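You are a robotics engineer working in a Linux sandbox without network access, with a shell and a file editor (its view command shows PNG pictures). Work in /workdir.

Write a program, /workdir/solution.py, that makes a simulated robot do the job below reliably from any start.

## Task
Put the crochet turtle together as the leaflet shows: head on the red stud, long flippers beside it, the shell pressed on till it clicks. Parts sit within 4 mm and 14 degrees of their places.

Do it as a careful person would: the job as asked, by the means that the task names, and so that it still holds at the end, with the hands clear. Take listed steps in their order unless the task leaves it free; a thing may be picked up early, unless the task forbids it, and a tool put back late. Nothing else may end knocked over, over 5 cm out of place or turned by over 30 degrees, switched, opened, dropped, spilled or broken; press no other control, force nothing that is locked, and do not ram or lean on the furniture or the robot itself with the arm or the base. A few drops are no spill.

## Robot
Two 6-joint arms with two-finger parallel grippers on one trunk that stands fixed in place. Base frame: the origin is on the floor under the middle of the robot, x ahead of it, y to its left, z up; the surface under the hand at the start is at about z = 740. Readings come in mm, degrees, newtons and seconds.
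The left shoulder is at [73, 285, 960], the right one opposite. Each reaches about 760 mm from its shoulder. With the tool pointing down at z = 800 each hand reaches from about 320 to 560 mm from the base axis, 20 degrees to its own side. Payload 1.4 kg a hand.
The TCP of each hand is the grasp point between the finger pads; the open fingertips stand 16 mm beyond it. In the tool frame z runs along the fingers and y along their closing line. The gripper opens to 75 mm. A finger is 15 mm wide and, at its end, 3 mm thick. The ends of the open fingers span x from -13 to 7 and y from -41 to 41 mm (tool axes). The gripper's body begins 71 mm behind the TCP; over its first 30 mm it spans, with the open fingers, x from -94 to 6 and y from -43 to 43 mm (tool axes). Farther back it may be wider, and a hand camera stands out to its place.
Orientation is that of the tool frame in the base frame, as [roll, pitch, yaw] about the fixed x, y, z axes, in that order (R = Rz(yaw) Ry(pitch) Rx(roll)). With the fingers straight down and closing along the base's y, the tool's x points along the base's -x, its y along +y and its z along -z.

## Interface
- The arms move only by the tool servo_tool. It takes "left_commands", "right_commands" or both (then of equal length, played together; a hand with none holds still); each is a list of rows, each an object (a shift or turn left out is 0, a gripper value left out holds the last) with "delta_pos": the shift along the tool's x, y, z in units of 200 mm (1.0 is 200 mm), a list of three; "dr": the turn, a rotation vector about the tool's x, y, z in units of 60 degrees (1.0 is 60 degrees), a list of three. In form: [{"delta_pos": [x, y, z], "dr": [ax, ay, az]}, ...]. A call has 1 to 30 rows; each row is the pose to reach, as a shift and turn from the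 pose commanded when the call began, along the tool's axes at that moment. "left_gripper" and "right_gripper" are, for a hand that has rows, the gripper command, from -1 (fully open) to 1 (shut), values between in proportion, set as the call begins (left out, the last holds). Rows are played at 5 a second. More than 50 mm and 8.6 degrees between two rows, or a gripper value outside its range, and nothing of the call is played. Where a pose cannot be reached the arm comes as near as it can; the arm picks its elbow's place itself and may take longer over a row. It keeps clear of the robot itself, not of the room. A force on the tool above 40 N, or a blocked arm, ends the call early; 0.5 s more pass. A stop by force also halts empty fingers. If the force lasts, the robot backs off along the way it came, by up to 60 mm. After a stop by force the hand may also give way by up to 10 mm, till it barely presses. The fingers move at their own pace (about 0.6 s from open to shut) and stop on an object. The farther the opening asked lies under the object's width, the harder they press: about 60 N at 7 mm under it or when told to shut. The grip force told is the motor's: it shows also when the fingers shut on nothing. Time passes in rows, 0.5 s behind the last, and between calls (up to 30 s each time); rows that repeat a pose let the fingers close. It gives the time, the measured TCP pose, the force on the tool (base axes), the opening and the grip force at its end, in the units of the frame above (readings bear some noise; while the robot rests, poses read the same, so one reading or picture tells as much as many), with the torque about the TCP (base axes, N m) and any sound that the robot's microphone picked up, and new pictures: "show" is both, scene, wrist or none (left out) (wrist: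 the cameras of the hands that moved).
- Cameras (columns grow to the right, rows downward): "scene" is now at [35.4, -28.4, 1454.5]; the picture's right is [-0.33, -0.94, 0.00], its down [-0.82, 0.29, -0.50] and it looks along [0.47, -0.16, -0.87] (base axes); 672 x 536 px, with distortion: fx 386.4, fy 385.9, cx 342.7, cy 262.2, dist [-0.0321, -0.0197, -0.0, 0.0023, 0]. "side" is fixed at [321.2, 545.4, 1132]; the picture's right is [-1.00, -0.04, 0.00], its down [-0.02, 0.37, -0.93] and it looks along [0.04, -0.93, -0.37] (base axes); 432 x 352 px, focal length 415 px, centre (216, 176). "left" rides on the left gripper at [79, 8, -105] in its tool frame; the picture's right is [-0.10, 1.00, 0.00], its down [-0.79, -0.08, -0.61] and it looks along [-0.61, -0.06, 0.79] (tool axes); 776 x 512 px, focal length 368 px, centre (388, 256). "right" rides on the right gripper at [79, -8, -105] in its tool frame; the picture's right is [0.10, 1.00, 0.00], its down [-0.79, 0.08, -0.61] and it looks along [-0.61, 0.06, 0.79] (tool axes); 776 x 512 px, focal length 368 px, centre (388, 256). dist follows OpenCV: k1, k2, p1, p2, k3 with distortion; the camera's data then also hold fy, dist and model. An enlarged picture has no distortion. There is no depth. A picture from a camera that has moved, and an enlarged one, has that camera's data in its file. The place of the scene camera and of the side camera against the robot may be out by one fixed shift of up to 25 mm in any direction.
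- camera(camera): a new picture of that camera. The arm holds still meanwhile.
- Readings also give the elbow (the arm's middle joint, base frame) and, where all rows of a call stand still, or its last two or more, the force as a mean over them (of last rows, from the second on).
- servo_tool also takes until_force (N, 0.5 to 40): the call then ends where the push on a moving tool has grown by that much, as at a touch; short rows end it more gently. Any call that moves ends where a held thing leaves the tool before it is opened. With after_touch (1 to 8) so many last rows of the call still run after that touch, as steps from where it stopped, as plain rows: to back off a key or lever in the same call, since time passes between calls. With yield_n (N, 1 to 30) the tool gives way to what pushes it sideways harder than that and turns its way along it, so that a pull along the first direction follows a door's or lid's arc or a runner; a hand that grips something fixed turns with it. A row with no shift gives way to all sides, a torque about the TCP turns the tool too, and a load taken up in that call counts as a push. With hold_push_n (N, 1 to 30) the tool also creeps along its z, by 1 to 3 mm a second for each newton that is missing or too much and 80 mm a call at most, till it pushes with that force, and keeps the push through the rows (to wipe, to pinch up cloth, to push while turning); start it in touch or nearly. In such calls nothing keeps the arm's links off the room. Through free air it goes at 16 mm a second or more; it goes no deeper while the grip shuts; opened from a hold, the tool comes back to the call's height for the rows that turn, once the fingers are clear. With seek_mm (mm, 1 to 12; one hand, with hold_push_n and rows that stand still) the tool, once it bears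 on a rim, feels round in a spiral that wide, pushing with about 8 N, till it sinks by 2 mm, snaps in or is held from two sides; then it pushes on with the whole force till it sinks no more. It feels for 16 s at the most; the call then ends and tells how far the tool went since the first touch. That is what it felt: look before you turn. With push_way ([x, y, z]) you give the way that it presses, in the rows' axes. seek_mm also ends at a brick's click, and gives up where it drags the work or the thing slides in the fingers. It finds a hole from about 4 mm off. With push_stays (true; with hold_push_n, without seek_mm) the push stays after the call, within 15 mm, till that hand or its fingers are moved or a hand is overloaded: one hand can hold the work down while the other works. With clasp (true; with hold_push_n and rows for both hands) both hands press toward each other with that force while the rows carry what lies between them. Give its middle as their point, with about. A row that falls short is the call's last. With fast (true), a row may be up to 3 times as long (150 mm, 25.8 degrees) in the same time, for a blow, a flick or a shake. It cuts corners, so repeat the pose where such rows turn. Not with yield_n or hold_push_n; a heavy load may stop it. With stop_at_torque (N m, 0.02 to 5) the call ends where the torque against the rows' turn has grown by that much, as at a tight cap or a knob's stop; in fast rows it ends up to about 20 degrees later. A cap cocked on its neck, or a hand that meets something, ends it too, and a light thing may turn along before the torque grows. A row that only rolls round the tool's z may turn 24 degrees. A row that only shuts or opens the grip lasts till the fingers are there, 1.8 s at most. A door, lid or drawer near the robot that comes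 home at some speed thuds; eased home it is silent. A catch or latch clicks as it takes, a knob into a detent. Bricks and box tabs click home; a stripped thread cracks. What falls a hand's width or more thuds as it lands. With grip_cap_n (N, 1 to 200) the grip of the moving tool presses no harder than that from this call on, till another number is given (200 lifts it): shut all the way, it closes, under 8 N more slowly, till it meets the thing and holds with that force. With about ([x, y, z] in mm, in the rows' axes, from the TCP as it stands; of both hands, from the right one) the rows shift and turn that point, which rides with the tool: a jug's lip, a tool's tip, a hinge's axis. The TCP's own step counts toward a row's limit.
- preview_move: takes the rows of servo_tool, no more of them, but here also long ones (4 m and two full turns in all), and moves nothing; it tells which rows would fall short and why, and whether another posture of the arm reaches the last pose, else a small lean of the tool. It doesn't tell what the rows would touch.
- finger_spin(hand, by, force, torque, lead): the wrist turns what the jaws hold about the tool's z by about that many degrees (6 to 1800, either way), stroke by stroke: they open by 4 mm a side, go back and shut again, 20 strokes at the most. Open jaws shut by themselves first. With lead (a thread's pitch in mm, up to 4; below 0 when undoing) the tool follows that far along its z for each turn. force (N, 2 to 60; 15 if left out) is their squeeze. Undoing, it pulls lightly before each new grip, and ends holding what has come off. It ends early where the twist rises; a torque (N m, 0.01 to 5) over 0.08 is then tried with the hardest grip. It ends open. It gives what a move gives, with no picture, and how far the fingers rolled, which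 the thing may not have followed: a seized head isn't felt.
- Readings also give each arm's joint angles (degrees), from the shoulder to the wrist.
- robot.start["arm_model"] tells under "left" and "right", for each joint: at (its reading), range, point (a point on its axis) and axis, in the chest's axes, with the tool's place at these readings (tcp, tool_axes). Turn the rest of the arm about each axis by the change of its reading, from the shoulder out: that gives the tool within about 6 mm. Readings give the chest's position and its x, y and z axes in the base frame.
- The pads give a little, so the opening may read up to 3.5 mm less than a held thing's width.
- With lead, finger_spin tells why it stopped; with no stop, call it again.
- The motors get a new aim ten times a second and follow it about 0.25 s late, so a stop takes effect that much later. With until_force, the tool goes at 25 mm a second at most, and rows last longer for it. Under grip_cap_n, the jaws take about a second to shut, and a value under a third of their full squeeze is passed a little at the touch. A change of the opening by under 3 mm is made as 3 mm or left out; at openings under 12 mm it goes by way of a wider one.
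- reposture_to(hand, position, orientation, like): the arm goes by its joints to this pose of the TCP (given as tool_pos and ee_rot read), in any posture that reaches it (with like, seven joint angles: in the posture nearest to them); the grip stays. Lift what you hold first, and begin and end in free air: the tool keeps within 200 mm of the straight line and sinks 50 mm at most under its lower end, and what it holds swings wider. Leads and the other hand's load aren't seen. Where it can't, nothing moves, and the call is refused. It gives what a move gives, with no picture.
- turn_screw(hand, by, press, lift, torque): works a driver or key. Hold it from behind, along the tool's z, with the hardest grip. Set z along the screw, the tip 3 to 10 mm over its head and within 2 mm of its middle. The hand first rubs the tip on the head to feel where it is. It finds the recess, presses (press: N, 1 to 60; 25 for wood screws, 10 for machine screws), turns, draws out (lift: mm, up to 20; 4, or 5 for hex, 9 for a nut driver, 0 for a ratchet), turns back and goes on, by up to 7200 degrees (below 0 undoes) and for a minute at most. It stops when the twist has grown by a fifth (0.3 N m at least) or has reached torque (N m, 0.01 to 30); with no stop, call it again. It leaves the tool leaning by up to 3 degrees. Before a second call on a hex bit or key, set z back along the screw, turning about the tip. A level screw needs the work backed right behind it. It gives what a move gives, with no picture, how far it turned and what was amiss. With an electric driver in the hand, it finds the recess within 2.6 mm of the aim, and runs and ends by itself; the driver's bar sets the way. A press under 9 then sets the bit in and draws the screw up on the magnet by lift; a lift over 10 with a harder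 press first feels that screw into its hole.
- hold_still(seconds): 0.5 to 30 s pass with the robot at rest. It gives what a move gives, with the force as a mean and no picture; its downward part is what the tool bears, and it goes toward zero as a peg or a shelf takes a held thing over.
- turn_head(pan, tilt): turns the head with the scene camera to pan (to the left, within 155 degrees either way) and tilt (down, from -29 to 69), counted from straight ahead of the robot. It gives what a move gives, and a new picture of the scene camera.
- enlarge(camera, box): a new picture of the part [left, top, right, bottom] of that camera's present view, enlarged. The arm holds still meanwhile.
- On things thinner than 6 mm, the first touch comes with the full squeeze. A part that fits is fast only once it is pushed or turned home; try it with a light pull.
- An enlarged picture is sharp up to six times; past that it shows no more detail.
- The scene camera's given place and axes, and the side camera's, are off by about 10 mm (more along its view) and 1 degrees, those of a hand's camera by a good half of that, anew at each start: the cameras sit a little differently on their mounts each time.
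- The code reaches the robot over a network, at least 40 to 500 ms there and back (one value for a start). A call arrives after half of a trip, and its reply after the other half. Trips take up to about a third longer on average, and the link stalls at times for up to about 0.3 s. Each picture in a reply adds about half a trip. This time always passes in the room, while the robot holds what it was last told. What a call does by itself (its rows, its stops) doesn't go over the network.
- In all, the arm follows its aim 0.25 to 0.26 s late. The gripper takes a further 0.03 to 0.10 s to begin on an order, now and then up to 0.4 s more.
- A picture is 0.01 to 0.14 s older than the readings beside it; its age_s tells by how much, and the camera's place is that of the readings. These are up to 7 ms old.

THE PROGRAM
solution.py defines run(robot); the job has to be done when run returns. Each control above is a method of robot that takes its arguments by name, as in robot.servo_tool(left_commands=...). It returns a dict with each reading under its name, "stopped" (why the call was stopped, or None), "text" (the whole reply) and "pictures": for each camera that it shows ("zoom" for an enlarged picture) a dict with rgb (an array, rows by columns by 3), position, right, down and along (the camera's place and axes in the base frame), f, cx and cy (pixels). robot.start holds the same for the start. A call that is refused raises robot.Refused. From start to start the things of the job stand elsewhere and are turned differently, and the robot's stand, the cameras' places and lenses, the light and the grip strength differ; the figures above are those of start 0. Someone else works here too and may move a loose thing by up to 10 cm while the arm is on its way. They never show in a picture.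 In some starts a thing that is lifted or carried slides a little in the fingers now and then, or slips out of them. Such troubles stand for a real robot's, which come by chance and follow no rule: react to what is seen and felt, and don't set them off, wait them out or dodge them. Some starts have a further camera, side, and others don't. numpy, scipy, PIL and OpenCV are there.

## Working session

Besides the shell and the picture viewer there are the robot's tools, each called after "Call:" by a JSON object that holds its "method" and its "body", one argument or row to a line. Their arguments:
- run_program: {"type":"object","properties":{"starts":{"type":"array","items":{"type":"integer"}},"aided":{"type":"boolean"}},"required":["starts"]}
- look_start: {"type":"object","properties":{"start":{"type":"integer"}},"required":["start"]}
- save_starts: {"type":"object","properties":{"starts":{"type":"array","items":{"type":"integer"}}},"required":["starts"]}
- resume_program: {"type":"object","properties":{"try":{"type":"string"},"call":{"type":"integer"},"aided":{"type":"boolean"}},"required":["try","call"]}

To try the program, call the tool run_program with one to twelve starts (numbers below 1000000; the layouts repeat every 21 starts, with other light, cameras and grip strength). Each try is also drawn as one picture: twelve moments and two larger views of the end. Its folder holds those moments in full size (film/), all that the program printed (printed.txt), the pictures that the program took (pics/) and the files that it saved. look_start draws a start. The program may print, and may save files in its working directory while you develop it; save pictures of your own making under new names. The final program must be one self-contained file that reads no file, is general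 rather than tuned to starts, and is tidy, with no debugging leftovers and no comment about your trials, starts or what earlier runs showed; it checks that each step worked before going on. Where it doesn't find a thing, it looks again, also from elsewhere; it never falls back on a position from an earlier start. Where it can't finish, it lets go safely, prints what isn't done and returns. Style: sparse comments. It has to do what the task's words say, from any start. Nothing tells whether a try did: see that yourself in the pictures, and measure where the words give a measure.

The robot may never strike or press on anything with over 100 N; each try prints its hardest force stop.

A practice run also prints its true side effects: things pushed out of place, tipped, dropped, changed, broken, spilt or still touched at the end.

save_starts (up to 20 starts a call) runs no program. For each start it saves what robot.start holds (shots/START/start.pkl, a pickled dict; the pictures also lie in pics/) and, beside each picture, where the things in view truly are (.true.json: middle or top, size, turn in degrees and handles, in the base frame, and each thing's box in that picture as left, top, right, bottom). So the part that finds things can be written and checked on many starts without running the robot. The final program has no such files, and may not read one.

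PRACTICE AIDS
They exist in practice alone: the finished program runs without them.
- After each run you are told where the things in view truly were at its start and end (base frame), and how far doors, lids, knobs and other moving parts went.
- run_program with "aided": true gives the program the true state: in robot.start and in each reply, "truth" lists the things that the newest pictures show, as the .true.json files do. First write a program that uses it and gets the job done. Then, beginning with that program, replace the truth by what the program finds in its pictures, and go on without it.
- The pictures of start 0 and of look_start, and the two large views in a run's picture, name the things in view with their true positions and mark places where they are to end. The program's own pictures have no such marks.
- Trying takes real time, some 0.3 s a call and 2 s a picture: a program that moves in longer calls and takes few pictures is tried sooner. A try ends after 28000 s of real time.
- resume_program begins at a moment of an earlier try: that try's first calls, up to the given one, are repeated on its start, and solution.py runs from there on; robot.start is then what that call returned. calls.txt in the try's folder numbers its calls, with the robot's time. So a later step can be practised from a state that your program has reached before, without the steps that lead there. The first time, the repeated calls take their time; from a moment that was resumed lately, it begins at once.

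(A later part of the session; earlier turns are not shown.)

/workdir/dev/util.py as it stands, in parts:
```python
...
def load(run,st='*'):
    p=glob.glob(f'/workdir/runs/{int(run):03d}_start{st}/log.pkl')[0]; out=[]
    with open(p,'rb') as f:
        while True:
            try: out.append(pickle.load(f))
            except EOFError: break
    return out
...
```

```bash
cd /workdir; cat src/a_shapes.py src/b_vision.py
```

```text
"""Assembles the crochet turtle: head, long flippers, short flippers, tail, shell.

The head camera surveys the table. Every grasp and every fit is steered by a hand
camera, in whose pictures the outlines of small 3D models are matched.
Lengths are in mm, angles in degrees, poses are 4 x 4 matrices.
"""
from collections import Counter, defaultdict, namedtuple
from contextlib import suppress
from itertools import product

import cv2
import numpy as np
from numpy.linalg import inv, norm
from scipy import ndimage
from scipy.spatial import ConvexHull
from scipy.spatial.transform import Rotation

TABLE = 740.0
FLOOR, STUD_TOP, STUD_RING, RIM_TOP = 10.2, 21.1, 40.0, 21.7
EYELET = np.array([0, 0, 14.0])
SEATS = [("head", 0), ("long", 54), ("long", -54), ("short", 130), ("short", -130), ("tail", 180)]
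NAMES = dict(belly="belly", head="head", long="long flipper", short="short flipper", tail="tail", shell="shell")


class Trouble(Exception):
    pass


# Geometry

def frame(R=None, p=(0, 0, 0)):
    T = np.eye(4)
    T[:3, :3] = np.eye(3) if R is None else R
    T[:3, 3] = p
    return T


def rot(v):
    return cv2.Rodrigues(np.radians(np.asarray(v, float)))[0]


def rotvec(T):
    return Rotation.from_matrix(T[:3, :3]).as_rotvec(degrees=True)


def shift(x=0, y=0, z=0):
    return frame(None, (x, y, z))


def turn(x=0, y=0, z=0):
    return frame(rot([x, y, z]))


def flat(x, y, yaw, z=TABLE):
    return frame(rot([0, 0, yaw]), (x, y, z))


def apply(T, points):
    """Points moved by a pose, or by each of a stack of poses."""
    return np.asarray(points) @ T[..., :3, :3].swapaxes(-1, -2) + (T[:3, 3] if T.ndim == 2 else T[:, None, :3, 3])


def yaw_of(T):
    return np.degrees(np.arctan2(T[1, 0], T[0, 0]))


def tilt_of(T):
    return np.degrees(np.arccos(np.clip(T[2, 2], -1, 1)))


def wrap(angle):
    return (angle + 180) % 360 - 180


def level(T):
    return flat(T[0, 3], T[1, 3], yaw_of(T))


# Models: sets of convex pieces. A tint is log brightness, log green/red, log blue/green.

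TINTS = dict(wood=(-0.5, -0.42, -0.62), green=(-0.8, 0.35, -1.3), red=(-0.8, -1.7, 0.0),
             grey=(0.0, -0.1, -0.15), white=(0.05, -0.1, -0.15), top=(0.3, -0.1, -0.15),
             hole=(-0.5, -0.15, -0.2), cream=(0.0, -0.17, -0.38), red_hole=(-1.1, -1.5, -0.1),
             teal=(-1.1, 1.0, -0.15), yellow=(-0.4, -0.4, -1.4), pink=(-0.6, -1.7, 0.7),
             dark=(-3.5, -0.1, -0.1))
TINT_NAMES, TINT_TABLE = list(TINTS), np.array(list(TINTS.values()))


class Model:
    def __init__(self, pieces):
        self.tints = [TINT_NAMES.index(tint) for tint, _ in pieces]
        self.corners = [points for _, points in pieces]
        self.planes = [np.unique(ConvexHull(v).equations.round(6), axis=0) for v in self.corners]


def lathe(profile, x=0, y=0, n=20, arc=None):
    a = np.radians(np.linspace(*arc, n) if arc else np.arange(n) * 360 / n)
    return np.concatenate([np.c_[x + r * np.cos(a), y + r * np.sin(a), np.full(n, z)] for r, z in profile])


def disc(r, z, x=0, y=0, n=20):
    return lathe([(r, z - 0.3), (r, z + 0.03)], x, y, n)


def bar(x0, x1, half, z0, z1):
    return np.array([(x, y, z) for x in (x0, x1) for y in (-half, half) for z in (z0, z1)], float)


def seat_pose(angle):
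    return turn(z=angle) @ shift(x=STUD_RING)


def belly_model():
    pieces = [("cream", lathe([(55.7, 0), (60, 2.8), (60, FLOOR - 0.05)], n=48)), ("grey", disc(52, FLOOR, n=48)),
              ("white", lathe([(10.5, FLOOR), (10.5, 23)])), ("white", lathe([(5.2, 23), (5.2, 33), (3.8, 35)])),
              ("top", disc(3.8, 35))]
    rim = [(51.9, FLOOR), (51.9, 20.1), (54.7, RIM_TOP), (57.5, RIM_TOP), (60, 20.1), (60, FLOOR - 0.1)]
    angles = sorted(angle % 360 for _, angle in SEATS)
    for angle, following in zip(angles, angles[1:] + [360]):
        x, y = seat_pose(angle)[:2, 3]
        r = 4.0 if angle else 4.8
        pieces.append(("white" if angle else "red", lathe([(r, FLOOR), (r, 18.5), (r - 1.2, STUD_TOP)], x, y)))
        if angle:
            pieces.append(("top", disc(r - 1.15, STUD_TOP, x, y)))
        ends = np.linspace(angle + 9.35, following - 9.35, 5)
        pieces += [("cream", lathe(rim, n=3, arc=arc)) for arc in zip(ends, ends[1:])]
    return Model(pieces)


def limb_model(end, half, high, middle, power, blunt, taper, red=False):
    """The origin lies on the table under the eyelet, with x towards the crocheted body."""
    u = -np.cos(np.linspace(0.06, np.pi - 0.06, 21))[:, None]
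    a = np.radians(np.arange(0, 360, 18))
    girth = (1 - abs(u) ** power) ** (1 / blunt) * (1 + taper * u - 0.03 * u * u)
    x = 23.2 + (u + 1) / 2 * (end - 23.2) + 0 * a
    body = np.stack([x, half * girth * np.cos(a), np.maximum(middle + high * girth * np.sin(a), 0)], -1)
    outer, inner, tab, tint = (9.6, 5.7, 6.25, "red") if red else (8.6, 4.38, 6.5, "white")
    low, top = 10.9, 17.1
    pieces = [("green", body.reshape(-1, 3)), (tint, lathe([(outer, low), (outer, top)], n=28)),
              (tint, bar(inner + 1, 31.8, tab, low, top)), ("red_hole" if red else "hole", disc(inner, top + 0.05))]
    if not red:
        pieces += [("top", disc(outer + 0.01, top, n=28)), ("top", bar(inner + 1, 31.81, 6.51, top - 0.3, top + 0.03))]
    return Model(pieces)


def shell_model():
    dome = [(60.3, 0), (60.3, 3.8), (59.5, 11), (52.1, 21.2), (43.7, 26.9), (30.4, 33.5), (9, 39.4)]
    pieces = [("teal", lathe(dome, n=48)), ("pink", lathe([(11.8, 38.5), (13.5, 43.8), (14.8, 54.8), (9, 60.6)]))]
    for r, z in (60.1, 3.8), (45.9, 25.6):
        cord = [(r + 2.4 * np.cos(b), z + 2.4 * np.sin(b)) for b in np.radians(np.arange(0, 360, 45))]
        pieces += [("yellow", lathe(cord, n=3, arc=(a, a + 20))) for a in range(0, 360, 20)]
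    return Model(pieces)


def finger_sections(opening):
    sections = [(-6.2, 6.0, 0.1, 2.7, 12.5), (-28, 5.8, 0.8, 7.5, -13.5), (-51.5, 6.3, 2.4, 23.9, -53.6)]
    one = np.array([[(back, inner, z), (front, inner, z), (front, outer, z), (back + 5, outer, z)]
                    for back, front, inner, outer, z in sections]) + [0, opening / 2, 0]
    return one, one * [1, -1, 1]


def finger_model(opening):
    return Model([("dark", f[i:i + 2].reshape(-1, 3)) for f in finger_sections(opening) for i in (0, 1)])


MODELS = dict(belly=belly_model(), shell=shell_model(),
              head=limb_model(73.6, 21.25, 24.0, 13.5, 1.85, 3.26, 0, red=True),
              long=limb_model(88.7, 15.75, 11.5, 7.9, 2.23, 3.25, -0.15),
              short=limb_model(62.8, 15.25, 12.2, 8.2, 2.07, 2.99, 0),
              tail=limb_model(65.0, 9.1, 7.95, 8.0, 2.13, 3.22, -0.53))


# Matching models to pictures

class View:
    def __init__(self, picture, pose):
        self.pose, self.back = pose, inv(pose)
        self.f, self.centre = picture["f"], np.array([picture["cx"], picture["cy"]]) - 0.5
        self.size = np.array(picture["rgb"].shape[1::-1])
        self.rgb = cv2.GaussianBlur(picture["rgb"].astype(np.float32), (0, 0), 1.0) + 4

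    def project(self, T, points):
        P = apply(self.back @ T, points)
        return P[..., :2] / np.maximum(P[..., 2:], 1) * self.f + self.centre, P[..., 2]

    def inside(self, pixels):
        return ((pixels > 4) & (pixels < self.size - 5)).all(-1)

    def sample(self, pixels):
        pixels = pixels.astype(np.float32)
        return cv2.remap(self.rgb, pixels[..., 0], pixels[..., 1], cv2.INTER_LINEAR, borderMode=cv2.BORDER_REPLICATE)

    def cast(self, things, pixels):
        """Depth and tint of the nearest piece at each pixel."""
        depth, seen = np.full(len(pixels), 1e9), np.zeros(len(pixels), int)
        rays = np.c_[(pixels - self.centre) / self.f, np.ones(len(pixels))]
        for model, T in things:
            eye = inv(T) @ self.pose
            for corners, planes, tint in zip(model.corners, model.planes, model.tints):
                q = self.project(T, corners)[0]
                i = np.flatnonzero(((pixels >= q.min(0)) & (pixels <= q.max(0))).all(1))
                if len(i):
                    slope = rays[i] @ eye[:3, :3].T @ planes[:, :3].T
                    t = -(planes @ eye[:, 3]) / (slope + 1e-12)
                    near, far = np.where(slope < 0, t, 0).max(1), np.where(slope >= 0, t, 1e9).min(1)
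                    hit = (near < far) & (near < depth[i])
                    depth[i[hit]], seen[i[hit]] = near[hit], tint
        return depth, seen

    def outline(self, model, T, others):
        """Visible edge points of a model, their normals in the picture and the change of tint across them."""
        found = []
        for corners, tint in zip(model.corners, model.tints):
            q, depth = self.project(T, corners)
            a = cv2.convexHull(q.astype(np.float32), returnPoints=False)[:, 0]
            b = np.roll(a, -1)
            side = q[b] - q[a]
            length = norm(side, axis=1) + 1e-9
            run = np.r_[0, np.cumsum(length)]
            count = int(np.clip(run[-1] * depth.mean() / self.f / 1.2, 0, 400)) + 4
            s = (np.arange(count) + 0.5) / count * run[-1]
            i = np.searchsorted(run, s) - 1
            t = ((s - run[i]) / length[i])[:, None]
            found.append(np.c_[corners[a[i]] * (1 - t) + corners[b[i]] * t,
                               side[i, ::-1] * [1, -1] / length[i, None], np.full(count, tint)])
        found = np.concatenate(found)
        found = found[self.inside(self.project(T, found[:, :3])[0])]
        points, normals, own = found[:, :3], found[:, 3:5], found[:, 5]
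        q, depth = self.project(T, points)
        nudge = normals * 0.45 * self.f / depth[:, None]
        behind, seen = self.cast([(model, T), *others], np.r_[q - nudge, q + nudge])
        inner, outer = seen.reshape(2, -1)
        change = TINT_TABLE[inner] - TINT_TABLE[outer]
        keep = (inner == own) & (norm(change, axis=1) > 0.1) & (behind[len(q):] > depth - 1)
        keep &= outer != TINT_NAMES.index("dark")
        return points[keep], normals[keep], change[keep]

    def edges(self, T, points, normals, change, reach):
        """The best matching edge within reach of each point, and how clear it is."""
        q, depth = self.project(T, points)
        scale = self.f / depth.mean()
        pitch = max(0.5, reach * scale / 24)
        k = int(reach * scale / pitch) + 4
        s = np.arange(-k, k + 1) * pitch
        line = q[:, None] + normals[:, None] * s[:, None]
        aside = normals[:, None, ::-1] * [1, -1] * 0.35 * scale
        colours = (self.sample(line) + self.sample(line + aside) + self.sample(line - aside)) / 3
        if reach < 2:
            # The tint's logarithm would shift a blurred edge towards its dark side.
            colours = np.exp(colours / colours.mean(1, keepdims=True))
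        p = np.einsum("nsc,nc->ns", tint_of(colours), edge_filter(change))
        d, s = p[:, :-4] + p[:, 1:-3] - p[:, 3:-1] - p[:, 4:], s[2:-2]
        i, j = np.arange(len(d)), np.argmax(d[:, 1:-1] * (1 - 0.4 * (s[1:-1] / s[-1]) ** 2), 1) + 1
        a, b, c = d[i, j - 1], d[i, j], d[i, j + 1]
        at = s[j] + pitch * np.clip(0.5 * (a - c) / np.minimum(a - 2 * b + c, -1e-6), -0.5, 0.5)
        return q + normals * at[:, None], (b >= np.maximum(a, c)) * np.clip(3 * b - 0.2, 0, 1)

    def fit(self, model, T, reaches=(3, 2, 1.2, 0.8), slack=(20, 20, 20, 5, 5, 20), others=()):
        """Refines a pose; the score is the share of the outline that lies on edges."""
        first, prior = T, 1 / np.array(slack, float) ** 2
        for reach in reaches:
            points, normals, change = self.outline(model, T, others)
            if len(points) < 40:
                return first, 0.0
            goal, clear = self.edges(T, points, normals, change, reach)
            for step in range(6):
                q, depth = self.project(T, points)
                mm = depth.mean() / self.f
                miss = ((goal - q) * normals).sum(1) * mm
                pull = np.c_[normals * self.f, -(normals * (q - self.centre)).sum(1)] / depth[:, None]
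                pull = pull @ (self.back @ T)[:3, :3] * mm
                J = np.c_[pull, np.radians(np.cross(points, pull))]
                spread = reach * max(0.15, 0.6 ** (step + 1))
                weight = clear / (1 + (miss / spread) ** 2) ** 2 / spread ** 2 / 6
                home = inv(T) @ first
                x = np.linalg.solve(J.T @ (J * weight[:, None]) + np.diag(prior),
                                    J.T @ (weight * miss) + prior * np.r_[home[:3, 3], rotvec(home)])
                T = T @ frame(rot(x[3:]), x[:3])
        return T, float(np.mean(clear * (abs(miss) < max(0.4, 0.8 * mm))))

    def scan(self, model, T, span, others):
        """The three likeliest poses within a span of T, sliding and turning a little on the table."""
        points, normals, change = (a[::3] for a in self.outline(model, T, others))
        if len(points) < 15:
            return [T]
        middle, steps = points.mean(0), np.arange(-span, span + 1, 2.5)
        poses = np.array([T @ shift(*middle) @ turn(z=yaw) @ shift(*-middle) for yaw in (-6, 0, 6)])
        poses = (np.array([shift(x, y) for x, y in product(steps, steps)])[:, None] @ poses).reshape(-1, 4, 4)
        q, depth = self.project(poses, points)
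        aside = normals * 2 * self.f / depth.mean()
        match = ((tint_of(self.sample(q - aside)) - tint_of(self.sample(q + aside))) * edge_filter(change)).sum(-1)
        score, best = np.clip(match, -0.3, 0.6).mean(1), []
        for _ in range(3):
            best.append(poses[score.argmax()])
            score[norm((poses - best[-1])[:, :2, 3], axis=1) < 8] = -1
        return best

    def search(self, model, T, span, others=(), slack=(20, 20, 20, 2, 2, 20)):
        """As fit, for a part that may be a span away."""
        best, stiffer = (T, 0.0), np.minimum(slack, (20, 20, 8, slack[3] / 2, slack[4] / 2, 10))
        for T in self.scan(model, T, span, others) if span else [T]:
            if span:
                T, _ = self.fit(model, T, (6, 4), stiffer, others)
            best = max(best, self.fit(model, T, (4, 2.5, 1.5, 0.9), slack, others), key=by_score)
            if best[1] > 0.55:
                break
        return best


def by_score(found):
    return found[1]


def tint_of(rgb):
    return np.log(np.stack([rgb.mean(-1), rgb[..., 1] / rgb[..., 0], rgb[..., 2] / rgb[..., 1]], -1))


def edge_filter(change):
    """Weights that turn an expected change of tint into 1, going by colour where there is any."""
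    coloured = norm(change[:, 1:], axis=1) > 0.15
    change = change * np.where(coloured[:, None], [0.15, 1, 1], [1, 0.3, 0.3])
    return change / (change ** 2).sum(1)[:, None]


def told_pose(picture):
    axes = np.c_[picture["right"], picture["down"], picture["along"]]
    return frame(Rotation.from_matrix(axes).as_matrix(), picture["position"])


def zoom(robot, camera, whole, points):
    """An enlarged picture that takes in the given points (camera axes) as far as the view allows."""
    size = np.array(whole["rgb"].shape[1::-1])
    q = points[:, :2] / np.maximum(points[:, 2:], 20) * whole["f"] + [whole["cx"], whole["cy"]]
    q = np.clip(q, 0, size)
    half = size / 2 * np.clip((np.ptp(q, axis=0) / size).max(), 0.17, 1)
    middle = np.clip((q.min(0) + q.max(0)) / 2, half, size - half)
    box = [int(round(v)) for v in np.r_[middle - half, middle + half]]
    return robot.enlarge(camera=camera, box=box)["pictures"]["zoom"]


class Calibration:
    """A Kalman filter for an arm's joint offsets and the places of the things that its camera has sighted.

    Things lie level on the table and stay put, so each sighting tells something about the arm.
    """

    def __init__(self):
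        self.x = np.zeros(6)
        self.cov = np.diag(np.square([0.7, 1, 1, 1.8, 1.8, 3]))
        self.marks = {}

    @property
    def offsets(self):
        return self.x[:6]

    def forget(self, name):
        self.marks.pop(name, None)

    def mark(self, name, T):
        self.marks[name] = np.arange(3) + len(self.x)
        self.x = np.r_[self.x, T[:2, 3], yaw_of(T)]
        self.cov = np.pad(self.cov, (0, 3))
        self.cov[-3:, -3:] = np.eye(3) * 1e4

    def update(self, name, T, J, noise):
        """J tells how the offsets shift and turn the sighted pose T."""
        for _ in range(2):
            if name not in self.marks:
                self.mark(name, T)
            x, y, yaw = self.x[self.marks[name]]
            miss = np.r_[x - T[0, 3], y - T[1, 3], TABLE - T[2, 3], np.degrees([T[1, 2], -T[0, 2]]),
                         wrap(yaw - yaw_of(T))]
            H = np.pad(J, ((0, 0), (0, len(self.x) - 6)))
            H[[0, 1, 5], self.marks[name]] = -1
            S = H @ self.cov @ H.T + np.diag(np.square(noise))
            if miss @ np.linalg.solve(S, miss) < 25:
                gain = self.cov @ H.T @ inv(S)
                self.x, self.cov = self.x + gain @ miss, self.cov - gain @ S @ gain.T
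                return
            self.forget(name)
```

```bash
cd /workdir; cat src/c_hand.py; cat build.sh dev/t_drop.py dev/lib.py dev/util.py
```

```text
# The arms

DOWN = turn(y=180)


class Hand:
    """One arm. Its poses are true ones: readings corrected by the calibration."""

    def __init__(self, robot, name):
        self.robot, self.name, self.calibration = robot, name, Calibration()
        arm = robot.start["arm_model"][name]
        joints = [i for i, (low, high) in enumerate(arm["range"]) if high > low]
        point, tool = np.array(arm["point"])[joints], np.array(arm["tool_axes"])
        wrist = point[5] + tool[2] * ((point[4] - point[5]) @ tool[2])
        self.base = np.r_[point[0, :2], point[1, 2]] + robot.start["chest position"]
        self.reach_out = norm((point[1] - point[0])[:2])
        self.links = norm(point[2] - point[1]), norm(point[3] - point[2]), norm(wrist - point[3])
        self.tip = tool @ (arm["tcp"] - wrist) * [1, 0, 1]
        self.note(robot.start)
        self.aim = self.read
        # Limits in the geometric angles of joints(); the elbow keeps off its stretched pose.
        spare = np.array(arm["range"])[joints] - np.array(arm["at"])[joints, None]
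        self.limits = self.joints(self.read)[:, None] + spare
        self.limits[0], self.limits[4], self.limits[5] = (-110, 110), (-85, 85), arm["range"][joints[5]]
        self.limits[2, 0] = 19
        self.whole = robot.start["pictures"][name]
        self.mount, self.certainty = inv(self.read) @ told_pose(self.whole), 0.4
        self.rest = shift(330, self.base[1], 1130) @ turn(y=-50) @ DOWN
        self.load = self.held = self.clarity = self.taken_at = None
        self.clicked = self.shut = False

    def note(self, reply):
        R = Rotation.from_euler("xyz", reply[self.name + "_ee_rot"], degrees=True).as_matrix()
        self.read = frame(R, reply[self.name + "_tool_pos"])
        self.opening, self.force = reply[self.name + "_opening"], reply[self.name + "_ft_force"]

    def wrist(self, T):
        return T[..., :3, 3] - T[..., :3, :3] @ self.tip - self.base

    def joints(self, T):
        """Inverse kinematics for a pose or a stack of poses."""
        w, x, z = self.wrist(T), T[..., :3, 0], T[..., :3, 2]
        swing = np.arctan2(w[..., 1], w[..., 0])
        c, s = np.cos(swing), np.sin(swing)
        pitch = np.arctan2(z[..., 0] * c + z[..., 1] * s, z[..., 2]) % (2 * np.pi)
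        side = np.arcsin(z[..., 0] * s - z[..., 1] * c)
        hinge = np.stack([np.cos(pitch) * c, np.cos(pitch) * s, -np.sin(pitch)], -1)
        roll = np.arctan2((np.cross(hinge, x) * z).sum(-1), (hinge * x).sum(-1))
        upper, fore, last = self.links
        r = np.hypot(w[..., 0], w[..., 1]) - self.reach_out - last * np.sin(pitch)
        h = w[..., 2] - last * np.cos(pitch)
        elbow = np.arccos(np.clip((r * r + h * h - upper ** 2 - fore ** 2) / (2 * upper * fore), -1, 1))
        shoulder = np.arctan2(r, h) - np.arctan2(fore * np.sin(elbow), upper + fore * np.cos(elbow))
        return np.degrees(np.stack([swing, shoulder, elbow, pitch - shoulder - elbow, side, roll], -1))

    def outline(self, T, points):
        """Points of the tool at each pose, and with them the side of the forearm that faces the wall."""
        q = np.radians(self.joints(T))
        swing, pitch = q[..., 0], q[..., 1:4].sum(-1)
        link = np.stack([np.sin(pitch) * np.cos(swing), np.sin(pitch) * np.sin(swing), np.cos(pitch)], -1)
        forearm = self.base + self.wrist(T) - self.links[2] * link - [0, 75, 0]
        return np.concatenate([apply(T, points), forearm[..., None, :]], -2)

    def chain(self, q):
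        """The tool's pose, and a point and the direction of each joint's axis."""
        steps = [self.base, (self.reach_out, 0, 0), *[(0, 0, link) for link in self.links], (0, 0, 0)]
        T, points, axes = np.eye(4), [], []
        for step, axis, angle in zip(steps, (2, 1, 1, 1, 0, 2), q):
            T = T @ frame(rot(np.eye(3)[axis] * angle), step)
            points.append(T[:3, 3])
            axes.append(T[:3, axis])
        return T @ shift(*self.tip), np.array(points), np.array(axes)

    def corrected(self, T, sign=1):
        q = self.joints(T)
        return self.chain(q + sign * self.calibration.offsets)[0] @ inv(self.chain(q)[0]) @ T

    @property
    def pose(self):
        return self.corrected(self.read)

    @property
    def lead(self):
        """How far the aim runs ahead of the soft arm."""
        return (self.aim - self.read)[:3, 3]

    def within_reach(self, T):
        q = self.joints(T)
        return self.chain(q + (8 - q[2]) * np.array([0, -0.5, 1, -0.5, 0, 0]))[0] if q[2] < 8 else T

    def spare(self, T):
        """Degrees left to the nearest joint limit."""
        q = self.joints(T)
        read = q - self.calibration.offsets
        left = np.minimum(read - self.limits[:, 0], self.limits[:, 1] - read)
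        left[..., 2] = np.minimum(left[..., 2], q[..., 2] - self.limits[2, 0]) / 1.4
        return left.min(-1)

    def play(self, poses, opening=None, **options):
        """Plays poses, given as the robot reads them."""
        if opening is not None:
            options[self.name + "_gripper"] = float(np.clip(1 - opening / 37.5, -1, 1))
            self.shut = opening == 0
        for i in range(0, len(poses), 22):
            chunk = [self.within_reach(T) for T in poses[i:i + 22]]
            rows = [dict(delta_pos=(T[:3, 3] / 200).tolist(), dr=(rotvec(T) / 60).tolist())
                    for T in inv(self.aim) @ chunk]
            reply = self.robot.servo_tool(**{self.name + "_commands": rows}, **options)
            self.note(reply)
            self.aim = self.read if reply["stopped"] or "out of reach" in reply["text"] else chunk[-1]
            if "out of reach" in reply["text"]: debug('SHORT', reply["text"][reply["text"].index("out of reach"):][:200])  # DEBUG
            if reply.get("heard"): debug('HEARD', reply["heard"])  # DEBUG
            self.clicked |= any(sound in str(reply.get("heard")) for sound in ("snap", "click"))
            if reply["stopped"]:
                raise Trouble(f"the {self.name} arm was stopped: {reply['stopped']}")
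            if "leant on" in reply["text"]:
                raise Trouble(f"the {self.name} arm touched something")

    def between(self, a, b, pace):
        """Rows from a to b, with the wrist on an arc round the shoulder."""
        qa, qb, wa, wb = self.joints(a), self.joints(b), self.wrist(a), self.wrist(b)
        dq = qb - qa
        angle = np.hypot(abs(dq[0]) + abs(dq[5]), abs(dq[1:4].sum()) + abs(dq[4]))
        count = int(max((norm(wb - wa) + 1.5 * angle) / pace, angle / 7.5)) + 1
        rows = []
        for t in np.arange(1, count) / count:
            q = qa + t * dq
            R = self.chain(q)[0][:3, :3]
            r = (1 - t) * norm(wa[:2]) + t * norm(wb[:2])
            w = np.array([r * np.cos(np.radians(q[0])), r * np.sin(np.radians(q[0])), wa[2] + t * (wb[2] - wa[2])])
            rows.append(frame(R, self.base + w + R @ self.tip))
        return rows + [b]

    def path(self, poses, pace):
        return [T for a, b in zip(poses, poses[1:]) for T in self.between(a, b, pace)]

    def go(self, *targets, pace=30, opening=None):
        rows = self.path([self.aim] + [self.corrected(T, -1) for T in targets], pace)
        self.play(rows + rows[-1:], opening)
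        if norm((self.read - rows[-1])[:3, 3]) > 30:
            raise Trouble(f"the {self.name} arm fell short")

    def drawn_in(self, T):
        """The same posture of the wrist, in the middle of the arm's working space."""
        w = self.wrist(T)
        swing = turn(z=-22 * np.sign(self.base[1]) - self.joints(T)[0])
        inward = np.r_[w[:2], 0] * (340 / norm(w[:2]) - 1)
        return shift(*self.base) @ swing @ shift(*inward - self.base) @ T

    def nudge(self, T, point=(0, 0, 0), pace=4, opening=None):
        """Turns and shifts the aim by what the tool lacks to the pose T, exactly so for one point of it."""
        want = self.corrected(T, -1)
        R = want[:3, :3] @ self.read[:3, :3].T
        goal = frame(R, apply(want, point) - R @ apply(self.read, point)) @ self.aim
        self.play(self.between(self.aim, goal, pace) + [goal], opening)

    def creep(self, step, pace=4):
        goal = shift(*step) @ self.aim
        self.play(self.between(self.aim, goal, pace) + [goal])

    def settle(self, T, point=(0, 0, 0), within=(1, 1), tries=4):
        """Works against the joints' friction till a point of the tool is in place, across and in height."""
        for _ in range(tries):
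            miss = apply(T, point) - apply(self.pose, point)
            if norm(miss) > 25 or norm(miss[:2]) < within[0] and abs(miss[2]) < within[1]:
                break
            self.creep(0.8 * miss)

    def grip(self, opening, rows=3, **options):
        self.play([self.aim] * rows, opening, **options)

    def look(self, points):
        picture = zoom(self.robot, self.name, self.whole, apply(inv(self.pose @ self.mount), points))
        return View(picture, self.pose @ self.mount)

    def fingers(self):
        return finger_model(self.opening), self.pose

    def calibrate(self):
        """Finds where the camera sits from the outline of the open fingers; returns whether that was clear."""
        view = self.look(apply(self.pose, bar(-40, 15, 70, -30, 25)))
        model, slack = finger_model(self.opening), (12, 12, 12, 0.4, 0.4, 0.4)
        for (x, y), z in product([(0, 0), (6, 0), (-6, 0), (0, 6), (0, -6)], (0, 10, -10, 20, -20)):
            T, _ = view.fit(model, view.pose @ shift(x, y, z) @ view.back @ self.pose, (12, 8, 5), slack)
            T, score = view.fit(model, T, (4, 2.5, 1.5, 0.9), slack)
            if score > self.certainty:
                self.mount, self.certainty = inv(T) @ view.pose, score
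            if score > 0.58:
                break
        debug('calibrate', self.name, self.certainty, self.mount[:3, 3])  # DEBUG
        return self.certainty > 0.54

    def learn(self, name, T, noise):
        """Feeds a sighting to the calibration and returns it as it reads afterwards."""
        relative = inv(self.pose) @ T
        _, points, axes = self.chain(self.joints(self.pose))
        J = np.c_[np.radians(np.cross(axes, T[:3, 3] - points)), axes].T
        self.calibration.update(name, T, J, noise)
        return self.pose @ relative
#!/bin/sh
cd /workdir
if [ "$1" = final ]; then cat src/[a-y]_*.py | grep -v '# DEBUG' > solution.py
elif [ "$1" = drop ]; then cat src/[a-y]_*.py dev/dbg.py dev/rec.py dev/inject.py > solution.py
else cat src/[a-y]_*.py dev/dbg.py dev/rec.py > solution.py; fi
python -m py_compile solution.py && wc -l solution.py; rm -rf __pycache__
exec(open('/workdir/dev/lib.py').read())
import types
for st,ns,filled in((31,[(163,164),(166,167),(168,169)],[SEATS[0]]),(34,[(159,160),(162,163)],SEATS[:2])):
    L=load(18,st); S=dict(L[0][3]); S['pictures']={c:pic(S,c) for c in S['pictures']}
    rb=types.SimpleNamespace(start=S); H=[Hand(rb,n) for n in('left','right')]
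    import re
    anchor=np.array(re.search(r'anchor \[([^\]]*)\]',open(f'runs/018_start{st}/printed.txt').read())[1].split(),float)
    last=None
    for n in ns:
        ps=[pic(L[k][3]) for k in n]; t=Table([View(p,shift(*anchor)@told_pose(p)) for p in ps],filled,last); last=level(t.belly.pose)
        print(st,n,[(p.kind,p.pose[:3,3].round().tolist(),round(yaw_of(p.pose)),bool(t.crowded(p))) for p in t.loose if p.kind=='long'])
        try: m=Planner(t,H,defaultdict(Counter)).next_move(); print('  ',m.hand.name,m.grasp.angles,m.part.pose[:2,3],m.goal[:2,3])
        except Trouble as e: print('  ',e)
import sys; sys.path.insert(0,'/workdir/dev')
from util import *
import glob as _g
for _f in sorted(_g.glob('/workdir/src/[a-y]_*.py')): exec(compile(open(_f).read(),_f,'exec'))
np.set_printoptions(suppress=True,linewidth=200,precision=1)
def six(T): return np.r_[T[:3,3],rotvec(T)]
def tpose(t):
    k={'turtle belly':'belly','turtle head':'head','turtle tail':'tail','long flipper':'long','short flipper':'short','turtle shell':'shell'}.get(t['name'])
    if not k: return None
    d=dict(head=31.7,long=40.3,short=27.3,tail=28.4).get(k,0)
    return k,flat(*t['centre'][:2],t['yaw'])@shift(-d)
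def draw(v,rgb,things,k=2):
    im=cv2.resize(np.ascontiguousarray(rgb[...,::-1]),None,fx=k,fy=k,interpolation=cv2.INTER_CUBIC)
    for i,(m,T) in enumerate(things):
        p,n,c=v.outline(m,T,[t for j,t in enumerate(things) if j!=i])
        for q in v.project(T,p)[0]: cv2.circle(im,tuple(int(x) for x in (q+.5)*k*4),4,[(255,255,0),(255,0,255),(0,255,255)][i%3],-1,cv2.LINE_AA,2)
    return im
def debug(*a): pass
import pickle, cv2, numpy as np, glob
def load(run,st='*'):
    p=glob.glob(f'/workdir/runs/{int(run):03d}_start{st}/log.pkl')[0]; out=[]
    with open(p,'rb') as f:
        while True:
            try: out.append(pickle.load(f))
            except EOFError: break
    return out
def pic(o,c=None):
    if c is None: c=list(o['pictures'])[0]
    p=dict(o['pictures'][c]); p['rgb']=cv2.imdecode(p.pop('jpg'),1)[...,::-1].copy(); return p
def sheet(ims,path,cols=4,w=388,labels=None):
    out=[]
    for i,im in enumerate(ims):
        h=int(w*512/776); a=cv2.resize(np.ascontiguousarray(im[...,::-1]),(w,h),interpolation=cv2.INTER_AREA)
        if labels: cv2.putText(a,str(labels[i]),(3,14),0,.5,(0,255,255),1)
        out.append(a)
    while len(out)%cols: out.append(np.zeros_like(out[0]))
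    cv2.imwrite(path,np.vstack([np.hstack(out[i:i+cols]) for i in range(0,len(out),cols)]))
```

```bash
cd /workdir; cat runs/021_start66/printed.txt; ls runs/021_start66; ls runs/021_start66/pics | tail -60; tail -60 runs/021_start66/calls.txt
```

```text
Trouble: no way to move the long flipper was found
Trouble: no way to move the long flipper was found
Trouble: no way to move the long flipper was found
Trouble: no way to move the long flipper was found
Trouble: no way to move the long flipper was found
Trouble: no way to move the long flipper was found
Trouble: no way to move the long flipper was found
Trouble: no way to move the long flipper was found
Trouble: no way to move the long flipper was found
Trouble: no way to move the long flipper was found
Trouble: no way to move the long flipper was found
Trouble: no way to move the long flipper was found
Trouble: no way to move the long flipper was found
Trouble: no way to move the long flipper was found
Trouble: no way to move the long flipper was found
Not fitted: long flipper, short flipper, short flipper, tail, shell
calls.txt
film
film.png
pics
printed.txt
solution.py
517_zoom.json
517_zoom.png
519_zoom.json
519_zoom.png
521_zoom.json
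521_zoom.png
528_zoom.json
528_zoom.png
532_zoom.json
532_zoom.png
535_zoom.json
535_zoom.png
537_zoom.json
537_zoom.png
539_zoom.json
539_zoom.png
541_zoom.json
541_zoom.png
543_zoom.json
543_zoom.png
545_zoom.json
545_zoom.png
550_zoom.json
550_zoom.png
552_scene.json
552_scene.png
553_zoom.json
553_zoom.png
554_zoom.json
554_zoom.png
555_zoom.json
555_zoom.png
556_zoom.json
556_zoom.png
557_scene.json
557_scene.png
558_zoom.json
558_zoom.png
559_zoom.json
559_zoom.png
560_zoom.json
560_zoom.png
561_zoom.json
561_zoom.png
562_scene.json
562_scene.png
563_zoom.json
563_zoom.png
564_zoom.json
564_zoom.png
565_zoom.json
565_zoom.png
566_zoom.json
566_zoom.png
567_scene.json
567_scene.png
568_zoom.json
568_zoom.png
569_zoom.json
569_zoom.png
463 688.1 s servo_tool
464 688.3 s enlarge
465 690.0 s servo_tool
466 691.3 s servo_tool
467 692.8 s servo_tool
468 694.8 s servo_tool
469 698.8 s servo_tool
470 699.0 s enlarge
471 699.2 s enlarge
472 704.3 s servo_tool
473 704.4 s enlarge
474 706.1 s servo_tool
475 706.3 s enlarge
476 707.6 s servo_tool
477 709.5 s servo_tool
478 710.5 s servo_tool
479 711.6 s servo_tool
480 714.2 s servo_tool
481 715.9 s servo_tool
482 716.0 s enlarge
483 717.6 s servo_tool
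484 722.7 s servo_tool
485 723.7 s servo_tool
486 723.9 s enlarge
487 725.9 s servo_tool
488 727.0 s servo_tool
489 727.1 s enlarge
490 728.4 s servo_tool
491 728.5 s enlarge
492 729.7 s servo_tool
493 729.9 s enlarge
494 731.1 s servo_tool
495 731.3 s enlarge
496 732.5 s servo_tool
497 732.7 s enlarge
498 733.9 s servo_tool
499 734.0 s enlarge
500 735.7 s servo_tool
501 737.1 s servo_tool
502 739.2 s servo_tool
503 739.3 s enlarge
504 744.6 s servo_tool
505 745.9 s turn_head
506 746.1 s enlarge
507 746.3 s enlarge
508 747.8 s enlarge
509 748.0 s enlarge
510 750.7 s turn_head
511 750.9 s enlarge
512 751.1 s enlarge
513 752.3 s enlarge
514 752.5 s enlarge
515 755.7 s turn_head
516 755.9 s enlarge
517 756.1 s enlarge
518 757.8 s enlarge
519 758.0 s enlarge
520 760.8 s turn_head
521 761.0 s enlarge
522 761.2 s enlarge
```

View /workdir/runs/021_start66/film.png

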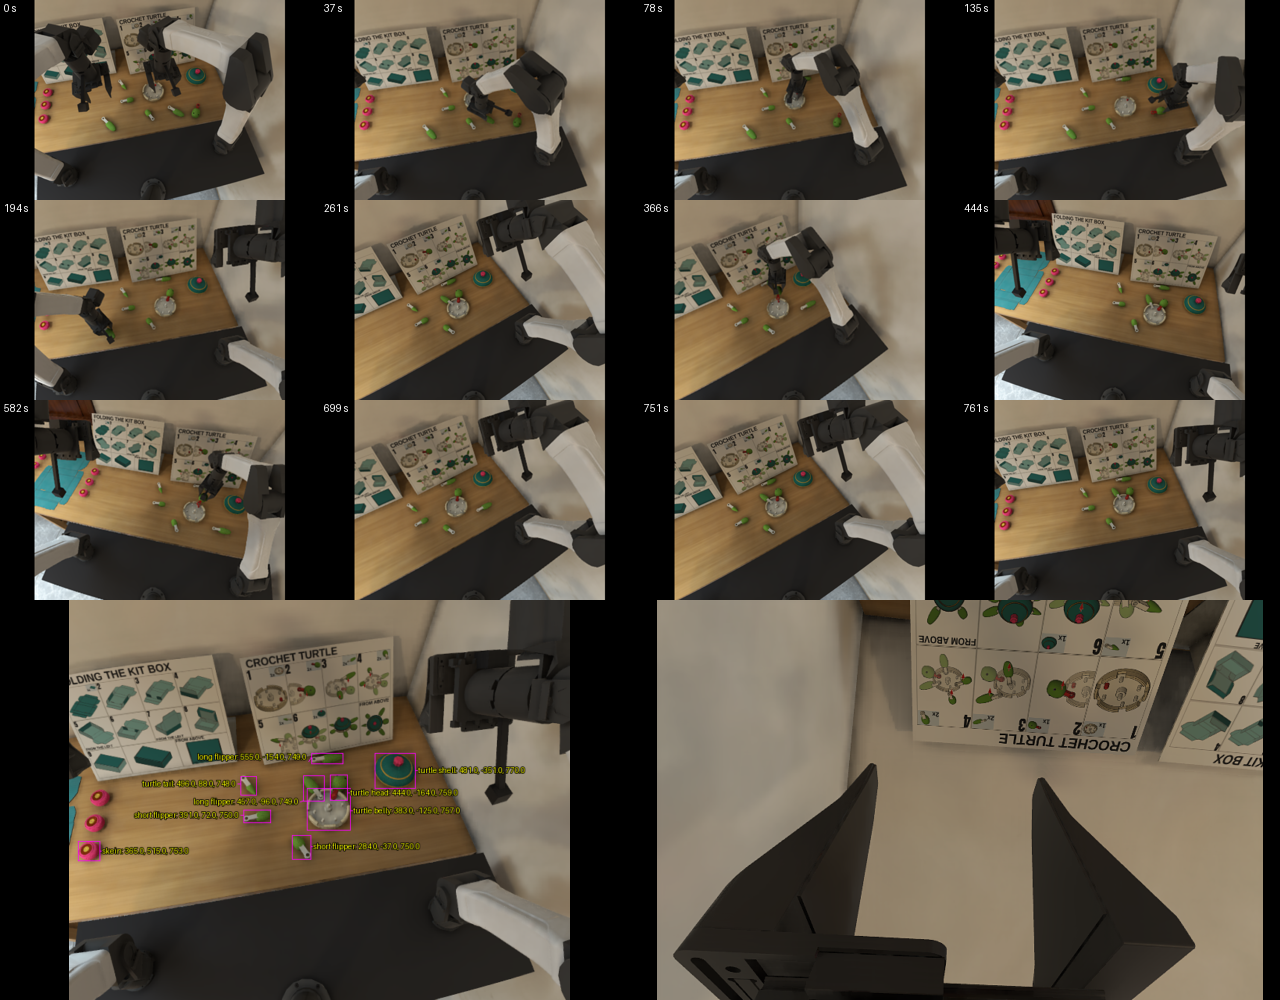

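```bash
cd /workdir; grep -n turn_head runs/021_start66/calls.txt; cat runs/021_start66/pics/553_zoom.json; ls runs/021_start66/pics/*.json | while read f; do python - "$f" <<'E'
import json,sys
d=json.load(open(sys.argv[1])); print(sys.argv[1][-14:], [round(x) for x in d.get('position',d.get('pos',[0]))], round(d.get('f',0)))
E
done | awk '{print}' | grep -E '14[0-9][0-9]\]' | head -120
```

```text
5:5 9.8 s turn_head
171:171 260.5 s turn_head
250:250 386.9 s turn_head
292:292 437.8 s turn_head
297:297 443.7 s turn_head
400:400 605.9 s turn_head
447:447 660.5 s turn_head
505:505 745.9 s turn_head
510:510 750.7 s turn_head
515:515 755.7 s turn_head
520:520 760.8 s turn_head
{"position": [39.2, -15.2, 1454.7], "right": [-0.1749, -0.9846, 0.0], "down": [-0.8534, 0.1516, -0.4988], "along": [0.4911, -0.0872, -0.8667], "f": 803.5, "cx": 25.7, "cy": 266.9, "age_s": 0.033}000_scene.json [34, -16, 1450] 389
006_scene.json [39, -15, 1455] 389
/007_zoom.json [39, -15, 1455] 803
/008_zoom.json [39, -15, 1455] 794
/013_zoom.json [39, -15, 1455] 803
/014_zoom.json [39, -15, 1455] 794
/016_zoom.json [39, -15, 1455] 803
/017_zoom.json [39, -15, 1455] 794
/043_zoom.json [39, -15, 1455] 803
/044_zoom.json [39, -15, 1455] 794
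/069_zoom.json [39, -15, 1455] 803
/070_zoom.json [39, -15, 1455] 794
/092_zoom.json [39, -15, 1455] 803
/093_zoom.json [39, -15, 1455] 794
/135_zoom.json [39, -15, 1455] 803
/136_zoom.json [39, -15, 1455] 794
/158_zoom.json [39, -15, 1455] 803
/159_zoom.json [39, -15, 1455] 794
/197_zoom.json [39, -15, 1455] 803
/198_zoom.json [39, -15, 1455] 794
/199_zoom.json [39, -15, 1455] 803
/200_zoom.json [39, -15, 1455] 794
201_scene.json [29, -43, 1455] 389
/202_zoom.json [29, -43, 1455] 803
/203_zoom.json [29, -43, 1455] 550
/225_zoom.json [29, -43, 1455] 803
/226_zoom.json [29, -43, 1455] 550
/250_zoom.json [29, -43, 1455] 803
/251_zoom.json [29, -43, 1455] 550
287_scene.json [39, -15, 1455] 389
/288_zoom.json [39, -15, 1455] 804
/289_zoom.json [39, -15, 1455] 794
/327_zoom.json [39, -15, 1455] 804
/328_zoom.json [39, -15, 1455] 794
/329_zoom.json [39, -15, 1455] 804
/330_zoom.json [39, -15, 1455] 794
331_scene.json [29, -43, 1455] 389
/332_zoom.json [29, -43, 1455] 803
/333_zoom.json [29, -43, 1455] 550
/334_zoom.json [29, -43, 1455] 803
/335_zoom.json [29, -43, 1455] 550
336_scene.json [39, 18, 1455] 389
/337_zoom.json [39, 18, 1455] 709
/338_zoom.json [39, 18, 1455] 847
/359_zoom.json [39, 18, 1455] 709
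/360_zoom.json [39, 18, 1455] 847
/385_zoom.json [39, 18, 1455] 709
/386_zoom.json [39, 18, 1455] 847
/407_zoom.json [39, 18, 1455] 709
/408_zoom.json [39, 18, 1455] 847
444_scene.json [39, -15, 1455] 389
/445_zoom.json [39, -15, 1455] 806
/446_zoom.json [39, -15, 1455] 797
/488_zoom.json [39, -15, 1455] 806
/489_zoom.json [39, -15, 1455] 797
/490_zoom.json [39, -15, 1455] 806
/491_zoom.json [39, -15, 1455] 797
492_scene.json [29, -43, 1455] 389
/493_zoom.json [29, -43, 1455] 803
/494_zoom.json [29, -43, 1455] 550
/516_zoom.json [29, -43, 1455] 803
/517_zoom.json [29, -43, 1455] 550
552_scene.json [39, -15, 1455] 389
/553_zoom.json [39, -15, 1455] 804
/554_zoom.json [39, -15, 1455] 794
/555_zoom.json [39, -15, 1455] 804
/556_zoom.json [39, -15, 1455] 794
557_scene.json [29, -43, 1455] 389
/558_zoom.json [29, -43, 1455] 803
/559_zoom.json [29, -43, 1455] 550
/560_zoom.json [29, -43, 1455] 803
/561_zoom.json [29, -43, 1455] 550
562_scene.json [39, 18, 1455] 389
/563_zoom.json [39, 18, 1455] 709
/564_zoom.json [39, 18, 1455] 846
/565_zoom.json [39, 18, 1455] 709
/566_zoom.json [39, 18, 1455] 846
567_scene.json [39, -15, 1455] 389
/568_zoom.json [39, -15, 1455] 803
/569_zoom.json [39, -15, 1455] 794
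```

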